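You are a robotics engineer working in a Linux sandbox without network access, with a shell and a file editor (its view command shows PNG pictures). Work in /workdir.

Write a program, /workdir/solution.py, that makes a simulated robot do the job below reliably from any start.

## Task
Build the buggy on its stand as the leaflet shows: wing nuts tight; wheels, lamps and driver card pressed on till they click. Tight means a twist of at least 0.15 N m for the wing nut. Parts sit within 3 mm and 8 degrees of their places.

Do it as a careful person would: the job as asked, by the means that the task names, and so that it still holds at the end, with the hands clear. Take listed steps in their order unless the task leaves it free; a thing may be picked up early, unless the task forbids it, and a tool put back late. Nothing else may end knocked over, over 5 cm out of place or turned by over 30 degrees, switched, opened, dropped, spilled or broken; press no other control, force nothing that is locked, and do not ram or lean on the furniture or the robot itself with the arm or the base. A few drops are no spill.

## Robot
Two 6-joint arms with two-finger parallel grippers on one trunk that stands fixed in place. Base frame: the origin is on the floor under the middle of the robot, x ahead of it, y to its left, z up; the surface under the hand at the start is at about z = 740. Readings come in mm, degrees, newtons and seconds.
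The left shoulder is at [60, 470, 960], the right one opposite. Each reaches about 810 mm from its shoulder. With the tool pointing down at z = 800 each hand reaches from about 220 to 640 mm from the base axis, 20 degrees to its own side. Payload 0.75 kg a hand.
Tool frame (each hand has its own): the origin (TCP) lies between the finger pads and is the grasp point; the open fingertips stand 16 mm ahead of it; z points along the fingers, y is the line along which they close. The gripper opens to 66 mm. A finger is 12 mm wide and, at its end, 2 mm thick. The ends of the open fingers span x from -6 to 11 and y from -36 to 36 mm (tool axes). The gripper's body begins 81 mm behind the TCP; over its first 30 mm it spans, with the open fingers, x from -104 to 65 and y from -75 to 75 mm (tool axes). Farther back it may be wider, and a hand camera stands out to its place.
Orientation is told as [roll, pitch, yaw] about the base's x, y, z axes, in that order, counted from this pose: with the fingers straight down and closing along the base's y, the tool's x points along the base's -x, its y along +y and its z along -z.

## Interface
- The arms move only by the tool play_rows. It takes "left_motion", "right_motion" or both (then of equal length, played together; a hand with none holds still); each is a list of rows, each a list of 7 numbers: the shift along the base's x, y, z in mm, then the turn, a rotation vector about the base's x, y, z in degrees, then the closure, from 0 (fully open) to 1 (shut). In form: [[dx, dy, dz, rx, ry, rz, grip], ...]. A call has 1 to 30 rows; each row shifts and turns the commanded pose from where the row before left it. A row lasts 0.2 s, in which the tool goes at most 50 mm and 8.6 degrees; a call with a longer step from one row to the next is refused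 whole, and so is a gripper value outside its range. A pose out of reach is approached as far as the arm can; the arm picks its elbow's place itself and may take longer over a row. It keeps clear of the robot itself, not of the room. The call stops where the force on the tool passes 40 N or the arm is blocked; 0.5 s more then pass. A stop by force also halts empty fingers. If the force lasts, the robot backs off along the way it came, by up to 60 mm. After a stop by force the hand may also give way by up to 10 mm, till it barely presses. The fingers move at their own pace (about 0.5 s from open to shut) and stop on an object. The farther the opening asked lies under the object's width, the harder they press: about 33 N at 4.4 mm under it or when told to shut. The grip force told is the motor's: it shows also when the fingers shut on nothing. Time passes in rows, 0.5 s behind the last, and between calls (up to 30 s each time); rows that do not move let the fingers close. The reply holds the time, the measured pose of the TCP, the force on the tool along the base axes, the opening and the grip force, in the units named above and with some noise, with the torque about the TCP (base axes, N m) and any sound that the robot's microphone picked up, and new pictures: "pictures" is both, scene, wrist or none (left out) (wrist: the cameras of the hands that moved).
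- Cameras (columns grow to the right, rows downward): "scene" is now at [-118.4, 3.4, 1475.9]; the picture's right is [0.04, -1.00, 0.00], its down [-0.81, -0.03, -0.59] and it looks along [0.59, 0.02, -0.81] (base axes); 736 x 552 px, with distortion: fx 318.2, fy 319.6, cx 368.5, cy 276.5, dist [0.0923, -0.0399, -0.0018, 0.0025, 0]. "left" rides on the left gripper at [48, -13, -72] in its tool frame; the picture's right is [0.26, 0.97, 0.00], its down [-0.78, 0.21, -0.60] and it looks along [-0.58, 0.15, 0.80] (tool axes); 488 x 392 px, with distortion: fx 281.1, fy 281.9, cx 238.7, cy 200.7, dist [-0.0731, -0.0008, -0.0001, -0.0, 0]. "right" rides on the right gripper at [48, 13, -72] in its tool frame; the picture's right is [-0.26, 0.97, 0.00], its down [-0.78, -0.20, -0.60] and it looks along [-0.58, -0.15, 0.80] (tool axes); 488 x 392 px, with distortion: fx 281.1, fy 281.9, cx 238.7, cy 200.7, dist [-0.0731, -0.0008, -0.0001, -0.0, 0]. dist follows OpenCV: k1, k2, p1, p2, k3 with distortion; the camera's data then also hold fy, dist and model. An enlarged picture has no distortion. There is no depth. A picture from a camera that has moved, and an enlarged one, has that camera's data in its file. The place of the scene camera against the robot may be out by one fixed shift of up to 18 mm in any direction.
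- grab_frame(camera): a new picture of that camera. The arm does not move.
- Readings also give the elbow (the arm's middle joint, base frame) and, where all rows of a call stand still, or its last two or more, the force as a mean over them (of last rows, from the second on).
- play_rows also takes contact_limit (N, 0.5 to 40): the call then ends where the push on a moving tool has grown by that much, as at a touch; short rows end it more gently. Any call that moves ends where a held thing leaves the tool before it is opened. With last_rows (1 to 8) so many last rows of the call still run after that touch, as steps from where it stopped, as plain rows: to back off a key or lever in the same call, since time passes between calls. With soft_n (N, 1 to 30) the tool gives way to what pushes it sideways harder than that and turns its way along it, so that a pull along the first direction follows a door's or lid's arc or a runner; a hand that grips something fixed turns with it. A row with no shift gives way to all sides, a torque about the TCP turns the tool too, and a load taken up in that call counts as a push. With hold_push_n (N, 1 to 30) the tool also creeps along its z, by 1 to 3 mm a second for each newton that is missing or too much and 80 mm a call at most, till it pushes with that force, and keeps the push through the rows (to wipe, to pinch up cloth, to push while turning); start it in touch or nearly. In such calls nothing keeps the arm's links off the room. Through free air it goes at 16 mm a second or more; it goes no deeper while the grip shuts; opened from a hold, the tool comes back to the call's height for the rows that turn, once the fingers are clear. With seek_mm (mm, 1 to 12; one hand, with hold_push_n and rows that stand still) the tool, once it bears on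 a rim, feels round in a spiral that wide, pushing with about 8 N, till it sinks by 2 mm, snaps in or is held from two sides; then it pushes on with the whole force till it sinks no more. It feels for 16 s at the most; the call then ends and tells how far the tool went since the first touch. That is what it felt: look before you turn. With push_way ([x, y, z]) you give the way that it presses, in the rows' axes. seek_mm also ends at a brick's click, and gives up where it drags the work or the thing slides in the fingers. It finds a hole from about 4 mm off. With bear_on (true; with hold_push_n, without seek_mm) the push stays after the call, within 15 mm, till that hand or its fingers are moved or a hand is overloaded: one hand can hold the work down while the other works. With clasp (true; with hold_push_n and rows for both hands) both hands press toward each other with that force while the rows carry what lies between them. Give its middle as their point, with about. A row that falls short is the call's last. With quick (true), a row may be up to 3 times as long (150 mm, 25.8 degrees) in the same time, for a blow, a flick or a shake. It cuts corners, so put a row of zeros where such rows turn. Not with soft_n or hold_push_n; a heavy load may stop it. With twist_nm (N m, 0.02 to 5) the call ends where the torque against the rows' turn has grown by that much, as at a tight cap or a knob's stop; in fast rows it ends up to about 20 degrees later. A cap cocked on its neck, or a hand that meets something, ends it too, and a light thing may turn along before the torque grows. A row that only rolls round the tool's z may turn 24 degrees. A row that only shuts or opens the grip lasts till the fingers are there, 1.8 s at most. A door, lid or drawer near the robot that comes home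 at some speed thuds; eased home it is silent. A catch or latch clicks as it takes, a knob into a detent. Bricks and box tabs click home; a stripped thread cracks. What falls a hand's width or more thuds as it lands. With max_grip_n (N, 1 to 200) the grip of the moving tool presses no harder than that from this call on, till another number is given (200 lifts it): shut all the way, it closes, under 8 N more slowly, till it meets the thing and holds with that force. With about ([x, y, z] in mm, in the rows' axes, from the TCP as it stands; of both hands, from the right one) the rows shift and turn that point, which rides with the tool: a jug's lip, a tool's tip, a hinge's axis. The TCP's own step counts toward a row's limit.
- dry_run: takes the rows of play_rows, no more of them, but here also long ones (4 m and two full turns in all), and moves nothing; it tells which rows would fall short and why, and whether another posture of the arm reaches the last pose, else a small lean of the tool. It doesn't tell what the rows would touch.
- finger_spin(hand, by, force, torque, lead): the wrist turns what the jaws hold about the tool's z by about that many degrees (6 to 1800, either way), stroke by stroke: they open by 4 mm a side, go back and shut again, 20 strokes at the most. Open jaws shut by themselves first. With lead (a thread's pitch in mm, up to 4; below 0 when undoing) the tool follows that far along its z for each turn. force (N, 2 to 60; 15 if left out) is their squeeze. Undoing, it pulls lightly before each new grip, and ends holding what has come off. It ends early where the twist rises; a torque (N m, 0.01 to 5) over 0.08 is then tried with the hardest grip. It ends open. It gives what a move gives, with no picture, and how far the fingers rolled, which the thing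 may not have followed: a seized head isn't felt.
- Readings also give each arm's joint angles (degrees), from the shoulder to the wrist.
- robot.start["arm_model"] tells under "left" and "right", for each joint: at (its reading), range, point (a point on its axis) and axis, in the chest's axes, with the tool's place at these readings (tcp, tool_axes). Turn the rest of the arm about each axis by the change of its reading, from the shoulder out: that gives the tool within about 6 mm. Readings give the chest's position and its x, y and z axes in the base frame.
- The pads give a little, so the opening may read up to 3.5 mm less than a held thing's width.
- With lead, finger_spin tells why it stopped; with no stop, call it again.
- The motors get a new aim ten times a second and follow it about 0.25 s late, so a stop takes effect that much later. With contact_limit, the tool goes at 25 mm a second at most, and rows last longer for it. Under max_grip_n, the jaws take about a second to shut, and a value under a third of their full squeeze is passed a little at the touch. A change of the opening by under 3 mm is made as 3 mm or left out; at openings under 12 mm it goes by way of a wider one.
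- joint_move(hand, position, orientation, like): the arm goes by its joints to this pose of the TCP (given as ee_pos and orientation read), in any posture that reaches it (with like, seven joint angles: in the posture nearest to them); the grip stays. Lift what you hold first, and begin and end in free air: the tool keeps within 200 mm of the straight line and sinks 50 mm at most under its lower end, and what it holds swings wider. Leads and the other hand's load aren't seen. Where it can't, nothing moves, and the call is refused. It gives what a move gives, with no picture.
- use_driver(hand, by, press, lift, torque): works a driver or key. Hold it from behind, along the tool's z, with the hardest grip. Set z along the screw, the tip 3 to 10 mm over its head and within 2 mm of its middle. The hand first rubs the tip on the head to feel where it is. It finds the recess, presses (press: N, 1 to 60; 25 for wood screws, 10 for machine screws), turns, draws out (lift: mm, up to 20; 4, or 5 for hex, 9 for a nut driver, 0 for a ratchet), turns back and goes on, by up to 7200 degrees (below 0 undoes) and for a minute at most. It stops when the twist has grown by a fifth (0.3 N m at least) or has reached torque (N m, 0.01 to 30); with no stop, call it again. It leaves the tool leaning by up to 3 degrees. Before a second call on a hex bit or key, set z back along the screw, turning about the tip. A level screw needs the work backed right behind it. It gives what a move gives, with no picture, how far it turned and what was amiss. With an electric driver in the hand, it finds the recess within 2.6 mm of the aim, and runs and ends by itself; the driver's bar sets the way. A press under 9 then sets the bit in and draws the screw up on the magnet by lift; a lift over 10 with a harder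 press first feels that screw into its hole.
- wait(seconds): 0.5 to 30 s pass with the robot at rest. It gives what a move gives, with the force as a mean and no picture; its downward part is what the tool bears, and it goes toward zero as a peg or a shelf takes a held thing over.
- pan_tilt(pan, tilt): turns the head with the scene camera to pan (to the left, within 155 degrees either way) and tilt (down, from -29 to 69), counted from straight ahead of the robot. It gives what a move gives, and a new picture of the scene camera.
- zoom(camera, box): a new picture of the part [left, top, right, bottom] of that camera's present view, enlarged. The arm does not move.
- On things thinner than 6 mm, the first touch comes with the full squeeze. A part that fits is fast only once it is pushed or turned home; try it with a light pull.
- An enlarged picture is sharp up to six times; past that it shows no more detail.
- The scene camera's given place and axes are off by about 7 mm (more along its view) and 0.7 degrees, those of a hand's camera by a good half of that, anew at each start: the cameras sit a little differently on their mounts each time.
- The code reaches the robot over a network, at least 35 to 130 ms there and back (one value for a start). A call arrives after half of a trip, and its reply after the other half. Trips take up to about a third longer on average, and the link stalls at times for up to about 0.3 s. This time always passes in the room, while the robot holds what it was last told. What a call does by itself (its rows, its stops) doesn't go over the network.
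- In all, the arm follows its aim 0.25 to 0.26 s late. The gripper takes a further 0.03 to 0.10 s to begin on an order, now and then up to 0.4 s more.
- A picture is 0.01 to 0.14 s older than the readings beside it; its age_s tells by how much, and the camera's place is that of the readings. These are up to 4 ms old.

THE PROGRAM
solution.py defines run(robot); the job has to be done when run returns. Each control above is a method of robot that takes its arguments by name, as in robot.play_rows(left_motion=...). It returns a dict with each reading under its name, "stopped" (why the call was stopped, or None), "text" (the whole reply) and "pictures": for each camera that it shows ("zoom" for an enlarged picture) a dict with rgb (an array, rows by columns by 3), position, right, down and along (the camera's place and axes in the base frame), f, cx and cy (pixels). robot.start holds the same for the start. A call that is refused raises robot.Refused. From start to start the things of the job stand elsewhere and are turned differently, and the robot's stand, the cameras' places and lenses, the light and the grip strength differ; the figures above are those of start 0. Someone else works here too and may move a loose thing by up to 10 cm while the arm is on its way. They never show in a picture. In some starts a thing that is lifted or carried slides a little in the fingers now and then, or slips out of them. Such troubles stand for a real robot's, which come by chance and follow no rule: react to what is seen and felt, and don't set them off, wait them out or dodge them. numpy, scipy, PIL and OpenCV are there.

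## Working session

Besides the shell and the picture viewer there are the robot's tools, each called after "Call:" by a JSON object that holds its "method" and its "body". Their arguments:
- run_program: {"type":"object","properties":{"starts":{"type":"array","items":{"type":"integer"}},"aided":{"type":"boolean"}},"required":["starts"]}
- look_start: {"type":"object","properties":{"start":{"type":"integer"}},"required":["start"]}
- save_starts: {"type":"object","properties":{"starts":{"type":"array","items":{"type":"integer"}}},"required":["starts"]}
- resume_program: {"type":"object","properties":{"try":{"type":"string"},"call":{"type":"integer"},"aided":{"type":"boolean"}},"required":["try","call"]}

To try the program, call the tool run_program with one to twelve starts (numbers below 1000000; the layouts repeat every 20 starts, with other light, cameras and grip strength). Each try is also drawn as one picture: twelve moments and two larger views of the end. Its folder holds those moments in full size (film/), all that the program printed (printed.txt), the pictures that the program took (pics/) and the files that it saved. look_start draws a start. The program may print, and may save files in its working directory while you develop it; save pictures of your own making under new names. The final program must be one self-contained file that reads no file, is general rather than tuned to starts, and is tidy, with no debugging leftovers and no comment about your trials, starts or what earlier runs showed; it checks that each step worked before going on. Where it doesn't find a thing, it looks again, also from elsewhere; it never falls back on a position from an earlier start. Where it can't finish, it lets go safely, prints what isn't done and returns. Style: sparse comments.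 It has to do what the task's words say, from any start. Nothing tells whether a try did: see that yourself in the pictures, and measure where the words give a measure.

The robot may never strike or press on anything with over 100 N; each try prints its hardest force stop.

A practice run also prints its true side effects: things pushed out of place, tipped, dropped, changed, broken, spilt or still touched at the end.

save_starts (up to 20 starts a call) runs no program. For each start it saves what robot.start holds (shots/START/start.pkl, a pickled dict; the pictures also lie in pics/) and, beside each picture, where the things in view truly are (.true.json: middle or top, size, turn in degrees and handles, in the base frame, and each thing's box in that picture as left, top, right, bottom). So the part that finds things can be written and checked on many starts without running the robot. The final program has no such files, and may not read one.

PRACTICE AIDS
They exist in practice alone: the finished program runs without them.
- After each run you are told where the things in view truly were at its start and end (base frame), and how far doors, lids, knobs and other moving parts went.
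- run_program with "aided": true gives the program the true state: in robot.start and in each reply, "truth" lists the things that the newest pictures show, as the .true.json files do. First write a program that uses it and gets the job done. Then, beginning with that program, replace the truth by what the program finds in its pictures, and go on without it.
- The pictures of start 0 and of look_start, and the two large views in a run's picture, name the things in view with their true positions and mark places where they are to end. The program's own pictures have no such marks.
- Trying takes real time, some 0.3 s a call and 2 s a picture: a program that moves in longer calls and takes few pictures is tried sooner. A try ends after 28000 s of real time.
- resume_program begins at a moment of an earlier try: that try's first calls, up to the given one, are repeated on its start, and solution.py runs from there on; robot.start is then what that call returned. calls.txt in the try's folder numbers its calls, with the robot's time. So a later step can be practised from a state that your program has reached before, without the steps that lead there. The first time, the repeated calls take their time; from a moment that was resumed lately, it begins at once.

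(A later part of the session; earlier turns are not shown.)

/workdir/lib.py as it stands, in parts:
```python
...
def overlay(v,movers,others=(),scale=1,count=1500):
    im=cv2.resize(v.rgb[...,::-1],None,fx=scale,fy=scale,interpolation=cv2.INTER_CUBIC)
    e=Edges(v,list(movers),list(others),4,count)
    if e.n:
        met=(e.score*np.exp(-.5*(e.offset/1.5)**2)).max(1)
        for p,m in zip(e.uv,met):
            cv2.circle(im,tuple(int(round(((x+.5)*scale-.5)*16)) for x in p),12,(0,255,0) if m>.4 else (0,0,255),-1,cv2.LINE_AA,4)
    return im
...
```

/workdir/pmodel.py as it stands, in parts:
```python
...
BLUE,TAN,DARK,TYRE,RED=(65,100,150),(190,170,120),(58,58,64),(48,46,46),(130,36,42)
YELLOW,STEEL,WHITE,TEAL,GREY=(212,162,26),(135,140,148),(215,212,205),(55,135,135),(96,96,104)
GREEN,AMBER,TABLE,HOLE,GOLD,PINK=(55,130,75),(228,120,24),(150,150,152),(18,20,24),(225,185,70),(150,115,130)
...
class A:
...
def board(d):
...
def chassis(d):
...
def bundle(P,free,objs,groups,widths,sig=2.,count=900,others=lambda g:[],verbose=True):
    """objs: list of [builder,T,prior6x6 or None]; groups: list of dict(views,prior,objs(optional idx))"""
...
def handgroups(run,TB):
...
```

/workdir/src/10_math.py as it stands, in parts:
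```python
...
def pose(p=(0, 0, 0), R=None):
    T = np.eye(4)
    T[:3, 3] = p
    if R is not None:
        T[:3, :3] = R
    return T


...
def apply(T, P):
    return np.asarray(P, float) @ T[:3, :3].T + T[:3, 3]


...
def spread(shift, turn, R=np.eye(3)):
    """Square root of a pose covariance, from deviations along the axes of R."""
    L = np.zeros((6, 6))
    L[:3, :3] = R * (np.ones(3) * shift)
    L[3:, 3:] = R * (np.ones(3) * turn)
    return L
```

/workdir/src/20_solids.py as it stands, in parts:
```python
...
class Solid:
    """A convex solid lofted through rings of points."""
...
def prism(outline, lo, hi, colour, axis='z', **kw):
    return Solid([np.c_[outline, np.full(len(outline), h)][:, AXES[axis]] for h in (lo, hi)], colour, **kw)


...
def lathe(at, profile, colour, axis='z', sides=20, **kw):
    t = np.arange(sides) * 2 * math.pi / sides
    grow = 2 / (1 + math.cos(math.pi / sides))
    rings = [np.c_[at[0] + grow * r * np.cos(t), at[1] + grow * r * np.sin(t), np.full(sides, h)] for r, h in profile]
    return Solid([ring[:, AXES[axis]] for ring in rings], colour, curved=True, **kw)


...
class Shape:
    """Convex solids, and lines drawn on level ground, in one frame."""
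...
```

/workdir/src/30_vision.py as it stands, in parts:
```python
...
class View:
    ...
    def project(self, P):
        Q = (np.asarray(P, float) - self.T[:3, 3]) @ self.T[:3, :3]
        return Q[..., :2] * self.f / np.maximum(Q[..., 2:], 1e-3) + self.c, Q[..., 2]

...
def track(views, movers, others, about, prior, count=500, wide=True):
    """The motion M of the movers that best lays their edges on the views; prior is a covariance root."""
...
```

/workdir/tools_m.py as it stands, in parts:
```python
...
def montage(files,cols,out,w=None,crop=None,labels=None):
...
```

View /workdir/tmp/a.png

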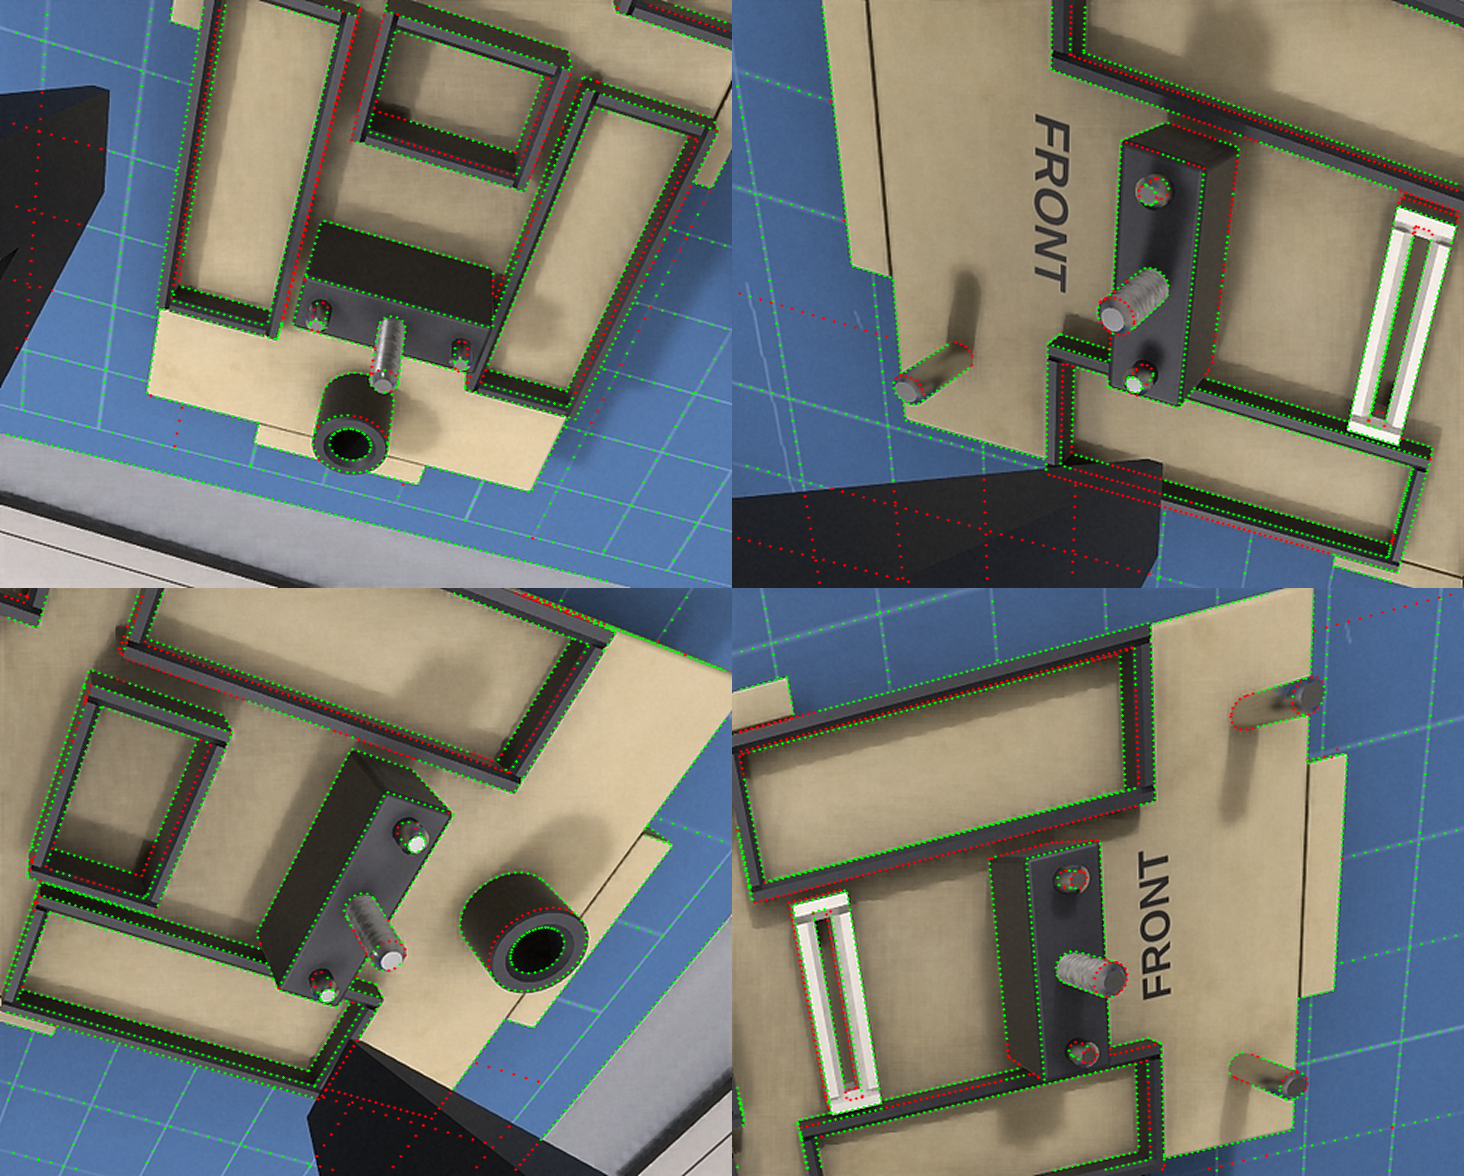

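```bash
cd /workdir; cat > t5.py <<'EOF'
from pmodel import *
import sys
P,TC,cams=pickle.load(open('tmp/fit1.pkl','rb'))
G=handgroups('runs/007_start2',pose((470,150,749)))
for g,Ts in zip(G,cams):
    for v,T in zip(g['views'],Ts): v.T=T
    g['prior']=spread(.1,.03)
BO=[(board(P),np.eye(4)),(chassis(P),TC)]
def roundbox(x0,x1,y0,y1,z0,z1,r,col,**k):
    def ring(i,z):
        c=r*.6
        a0,a1,b0,b1=x0+i,x1-i,y0+i,y1-i; c2=c-i*.586 if i else c
        return [(a0+c2,b0,z),(a1-c2,b0,z),(a1,b0+c2,z),(a1,b1-c2,z),(a1-c2,b1,z),(a0+c2,b1,z),(a0,b1-c2,z),(a0,b0+c2,z)]
    s=Solid([ring(r*.6,z0),ring(0,z0+r*.6),ring(0,z1-r*.6),ring(r*.6,z1)],col,curved=True,**k); s.smooth[:]=True
    return s
def flats(r,w,n=5):
    t=np.linspace(-1,1,n)*math.asin(w/r)
    return [(r*math.sin(a),r*math.cos(a)) for a in t]+[(-r*math.sin(a),-r*math.cos(a)) for a in t]
def motor(d):
    p=A(d)
    return Shape([roundbox(p.a,p.b,-p.w,p.w,-p.h,p.h,p.r,YELLOW),prism(flats(p.cr,p.cw),p.b,p.c,(140,160,180),'x',curved=True,trust=.5),
      prism(flats(p.cr,p.cw),p.c,p.d,(185,188,188),'x',curved=True,trust=.5),box(p.s0,p.s1,-p.sw,p.sw,-p.sh,p.sh,WHITE,trust=.5),rod((0,0),p.er,p.d,p.e,(185,188,188),'x',trust=.5,sides=12),
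      rod((0,0),p.br,p.w,p.bl,(180,135,20),'y',sides=16),lathe((0,0),[(p.sr,p.bl),(p.sr,p.sl-p.ch),(p.sr-p.ch*.6,p.sl)],(195,190,190),'y',sides=12)])
def wheel(d):
    p=A(d)
    return Shape([rod((0,0),p.r,-p.w,p.w,TYRE,'y',sides=40),rod((0,0),p.dr,p.w,p.dl,RED,'y',sides=32),rod((0,0),p.hr,-p.hl,-p.w,RED,'y',sides=16)])
def bar(d):
    p=A(d)
    return Shape([box(-p.w,p.w,-p.l,p.l,-p.h,p.h,TEAL)]+[rod((0,y),r,-p.h-.02,p.h+.02,HOLE,sides=16) for y,r in((0,p.r0),(p.y,p.r1),(-p.y,p.r1))])
def bumper(d):
    p=A(d)
    return Shape([box(-p.w,p.w,-p.l,p.l,-p.h,p.h,GREY)]+[rod((0,y),p.r1,-p.h-.02,p.h+.02,HOLE,sides=16) for y in(p.y,-p.y)])
def nut(d):
    p=A(d); W=[(p.x0,p.z0),(p.x1,p.z1),(p.x2,p.z2),(p.x3,p.z3),(p.x4,p.z4)]
    return Shape([rod((0,0),p.r,0,p.h,(125,125,130),sides=16)]+[prism([(s*x,z) for x,z in W],-p.t,p.t,(125,125,130),'y') for s in(-1,1)])
def battery(d):
    p=A(d)
    return Shape([roundbox(-p.w,p.w,-p.l,p.l,0,p.h,1.,(36,40,52)),box(-p.w-.03,p.w+.03,-p.bl,p.bl,p.b0,p.b1,(40,130,85))]+[rod((0,y),p.r,p.h,p.h2,(100,100,105),sides=12,trust=.3) for y in(p.y,-p.y)])
def card(d):
    p=A(d)
    return Shape([box(-p.t,p.t,-p.w,p.w,0,p.h,GREEN),box(-p.hx,p.hx,-p.hw,p.hw,p.h0,p.h1,(66,66,72))]+[box(-p.t-.03,p.t+.03,(k-2.5)*p.gs-p.gw,(k-2.5)*p.gs+p.gw,p.g0,p.g1,GOLD,trust=.5) for k in range(6)])
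def mast(d):
    p=A(d)
    return Shape([rod((0,0),p.r,0,p.h,(165,145,105),sides=16),rod((0,0),p.r+.05,p.f0,p.f1,PINK,sides=16,trust=.4),box(p.r,p.fl,-.4,.4,p.f0,p.f1,PINK)])
def lamp(d):
    p=A(d)
    return Shape([rod((0,0),p.r,0,p.h,(205,205,203),sides=20),lathe((0,0),[(p.r1,p.h),(p.r2,p.h+3),(p.r3,p.h+6),(p.r4,p.h+8),(p.r5,p.t)],AMBER,sides=16)])
def W(x,y,z): return vec(x-465,y-150,z-749)
flat=spread((3,3,1),(.3,.3,3))
CASES=dict(
 motor=(motor,dict(a=-11.5,b=25.5,w=9.4,h=11.2,r=1.5,cr=10,cw=7.6,c=45,d=49.5,e=51.5,er=4.5,s0=43,s1=46,sw=8.6,sh=11,br=4.3,bl=13,sr=2.7,sl=22.6,ch=1),pose(W(385,375.5,760)),spread((3,3,.05),(.1,.1,3))),
 wheel=(wheel,dict(r=26,w=7.5,dr=22,dl=9,hr=6,hl=9),pose(W(363,284,775)),spread(3,(1,.001,3))),
 bar=(bar,dict(w=8,l=42,h=3,r0=3,r1=2.7,y=13.5),pose(W(457,490,760)),spread((3,3,.05),(.1,.1,3))),
 bumper=(bumper,dict(w=9,l=46,h=6,r1=3,y=30),pose(W(532,563,755),rot(Z*79)),spread((3,3,.05),(.1,.1,3))),
 nut=(nut,dict(r=5.5,h=7,t=1.2,x0=4.5,z0=1,x1=12,z1=5,x2=14,z2=13,x3=11.5,z3=16,x4=4.5,z4=7),pose(W(349,529,754.5),rot(Z*32)@rot(X*-90))@pose((0,0,-8)),spread((3,3,.1),(6,6,8))),
 battery=(battery,dict(w=8.8,l=13.2,h=45,bl=12,b0=33,b1=44,r=3.4,y=6.4,h2=48),pose(W(372,-243,749),rot(Z*74)),spread((3,3,.01),(.1,.1,3))),
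 card=(card,dict(t=.8,w=15,h=42,hx=5.8,hw=10,h0=23,h1=41,gs=4.6,gw=1.4,g0=1,g1=9),pose(W(475,-141,753),rot(Z*-16)@rot(Y*90)),spread((4,4,3),(6,6,6))),
 mast=(mast,dict(r=4,h=105,f0=80,f1=101,fl=30),pose(W(580,-190,749),rot(Z*-90)),spread((2,2,.01),(1,1,6))),
 lamp=(lamp,dict(r=7,h=8.5,r1=6.9,r2=6.7,r3=5.2,r4=3,r5=1,t=18),pose(W(314,92,756),rot(Z*-35)@rot(Y*90))@pose((0,0,-9)),spread((3,3,.05),(2,2,10))))
if __name__=='__main__':
  ims=[];out={}
  for n in sys.argv[1:]:
    b,Q,T,pr=CASES[n]; gs=[g for g in G if g['tag']==n]; best=None
    alts=[T]+([T@pose((0,0,9))@pose(R=rot(X*180))@pose((0,0,-9))] if n in('nut','lamp') else [])
    if n=='lamp': alts=[pose(W(314,92,756),rot(Z*a)@rot(Y*90))@pose((0,0,-9)) for a in range(0,360,30)]
    for T1 in alts:
        f=track([v for g in gs for v in g['views'][1:]],[(b(Q),T1)],BO,apply(T1,b(Q).centre),pr)
        if best is None or f.quality>best[0]: best=(f.quality,f.M@T1)
    objs=[[b,best[1],pr]]
    r=bundle(Q,list(Q),objs,gs,[6,5,4,3,2,1.5,1.2,1],1.5,count=400,others=lambda g:BO,verbose=False)
    T=objs[0][1]; out[n]=(Q,T); print(n,round(best[0],2),[round(g['q'],2) for g in gs],T[:3,3],Rotation.from_matrix(T[:3,:3]).as_euler('xyz',degrees=True),' '.join(f'{k}={v[0]}' for k,v in r.items()))
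    for g in gs[1:3] if len(gs)>2 else gs:
        v=g['views'][-1]; c=v.project(apply(T,b(Q).centre))[0]; im=overlay(v,[(b(Q),T)],BO,count=300); x=int(np.clip(c[0]-170,0,148)); y=int(np.clip(c[1]-150,0,92)); ims.append(im[y:y+300,x:x+340])
  montage(ims,5,'tmp/a.png')
EOF
python3 t5.py motor wheel bar bumper nut battery card mast lamp | grep -v '^$'
```

```text
motor 0.54 [np.float64(0.75), np.float64(0.66), np.float64(0.75), np.float64(0.77)] [-80.43 226.45  10.88] [0.38 0.09 0.04] a=-10.93 b=26.01 w=9.34 h=11.25 r=2.1 cr=10.0 cw=7.7 c=45.0 d=50.23 e=52.48 er=4.54 s0=42.66 s1=46.09 sw=8.29 sh=10.2 br=4.23 bl=14.57 sr=2.69 sl=23.25 ch=1.21
wheel 0.64 [np.float64(0.73), np.float64(0.74), np.float64(0.73), np.float64(0.75)] [-102.19  134.92   26.21] [-0.33 -0.   -0.  ] r=26.1 w=7.77 dr=22.37 dl=8.86 hr=6.81 hl=8.92
bar 0.49 [np.float64(0.6), np.float64(0.4), np.float64(0.54)] [ -7.91 342.23  11.05] [0.03 0.04 0.02] w=8.14 l=42.47 h=2.68 r0=3.04 r1=2.64 y=13.64
bumper 0.72 [np.float64(0.59), np.float64(0.83), np.float64(0.84)] [ 67.72 415.66   6.03] [ 0.09 -0.01 78.63] w=8.97 l=46.0 h=6.07 r1=3.17 y=30.09
nut 0.18 [np.float64(0.51), np.float64(0.35), np.float64(0.63), np.float64(0.59)] [-120.6   388.07    6.5 ] [90.79 -0.17 31.85] r=4.46 h=6.93 t=0.02 x0=5.46 z0=-0.33 x1=13.96 z1=6.97 x2=14.07 z2=14.95 x3=10.17 z3=15.94 x4=4.33 z4=7.33
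battery 0.45 [np.float64(0.72), np.float64(0.6), np.float64(0.83), np.float64(0.61)] [ -93.4  -395.51   -0.  ] [-0.28  0.32 73.99] w=8.49 l=13.09 h=44.76 bl=12.5 b0=30.4 b1=44.11 r=3.43 y=6.48 h2=48.02
card 0.31 [np.float64(0.42), np.float64(0.47)] [  20.81 -290.8     6.46] [69.83 89.31 45.98] t=-0.0 w=15.35 h=42.44 hx=7.75 hw=9.11 h0=22.18 h1=40.16 gs=4.73 gw=1.3 g0=1.06 g1=9.3
mast 0.59 [np.float64(0.81), np.float64(0.82), np.float64(0.74)] [ 116.31 -341.94   -0.01] [ -0.15  -0.09 -90.01] r=4.01 h=104.34 f0=82.07 f1=102.25 fl=30.38
lamp 0.63 [np.float64(0.84), np.float64(0.85)] [-158.76  -53.63    7.17] [50.1  88.07 14.3 ] r=7.0 h=8.88 r1=6.92 r2=6.7 r3=5.79 r4=3.93 r5=1.8 t=17.8
```

View /workdir/tmp/a.png

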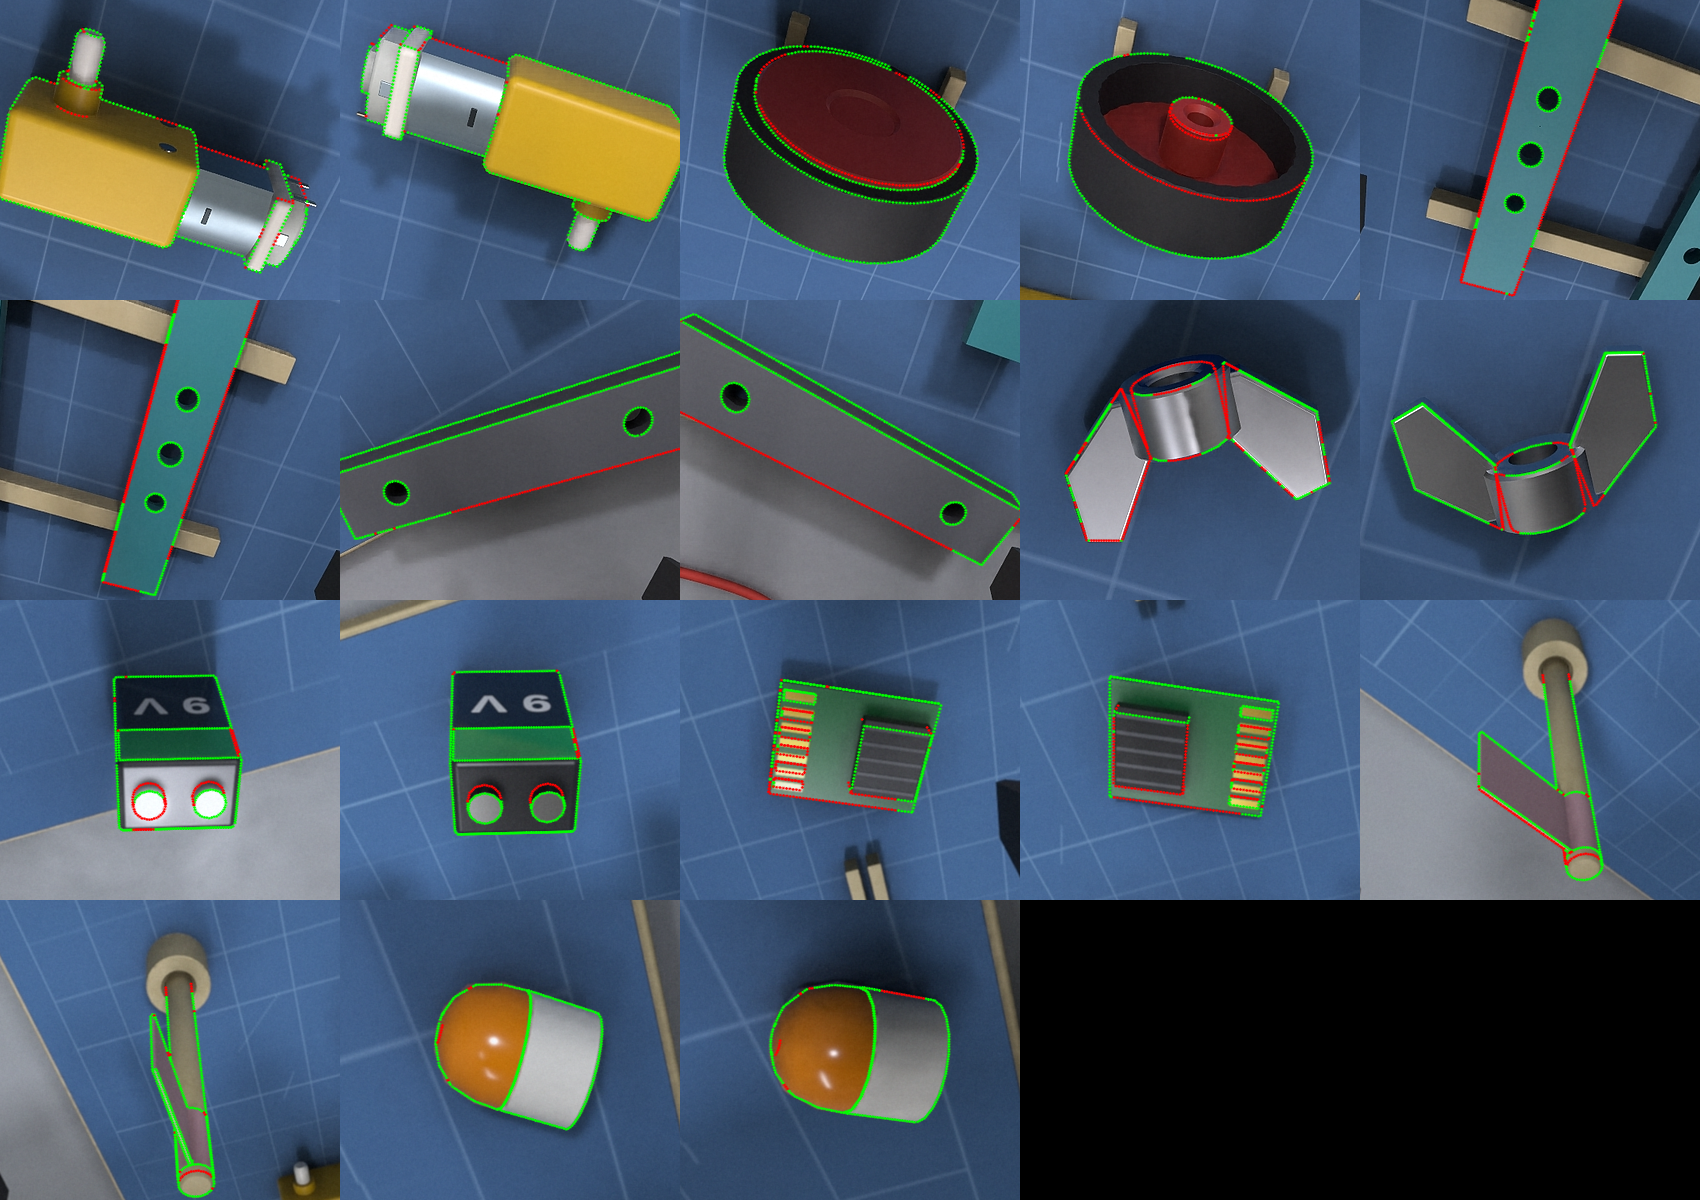

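```bash
cd /workdir && ls -la && ls runs | head -80 && wc -l src/* *.py
```

```text
total 96
drwxr-xr-x  9 agent agent 4096 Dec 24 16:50 .
drwxr-xr-x 22 root  root  4096 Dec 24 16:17 ..
drwxr-xr-x  2 agent agent 4096 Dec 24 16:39 __pycache__
-rw-r--r--  1 agent agent 2192 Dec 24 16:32 dev0.py
-rw-r--r--  1 agent agent 1383 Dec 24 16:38 dev1.py
-rw-r--r--  1 agent agent 2071 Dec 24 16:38 kin.py
-rw-r--r--  1 agent agent 1372 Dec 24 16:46 lib.py
drwxr-xr-x  2 agent agent 4096 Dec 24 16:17 pics
-rw-r--r--  1 agent agent 6598 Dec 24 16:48 pmodel.py
drwxr-xr-x 26 agent agent 4096 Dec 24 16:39 runs
drwxr-xr-x 22 agent agent 4096 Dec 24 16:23 shots
-rw-r--r--  1 agent agent 2132 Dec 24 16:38 solution.py
drwxr-xr-x  2 agent agent 4096 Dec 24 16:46 src
drwxr-xr-x  3 agent agent 4096 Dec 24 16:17 start0
-rw-r--r--  1 agent agent  674 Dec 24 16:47 t1.py
-rw-r--r--  1 agent agent 1010 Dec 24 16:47 t2.py
-rw-r--r--  1 agent agent  515 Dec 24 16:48 t3.py
-rw-r--r--  1 agent agent 1624 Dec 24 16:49 t4.py
-rw-r--r--  1 agent agent 5291 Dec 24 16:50 t5.py
drwxr-xr-x  2 agent agent 4096 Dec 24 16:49 tmp
-rw-r--r--  1 agent agent  772 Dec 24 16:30 tools_m.py
002_start1
003_start0
004_start0
004_start1
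004_start2
004_start3
004_start4
004_start5
004_start6
004_start7
004_start8
004_start9
005_start10
005_start11
005_start12
005_start13
005_start14
005_start15
005_start16
005_start17
005_start18
005_start19
006_start0
007_start2
   74 src/10_math.py
  105 src/20_solids.py
  197 src/30_vision.py
   39 dev0.py
   26 dev1.py
   37 kin.py
   27 lib.py
  104 pmodel.py
   33 solution.py
   12 t1.py
   17 t2.py
   11 t3.py
   28 t4.py
   74 t5.py
   15 tools_m.py
  799 total
```

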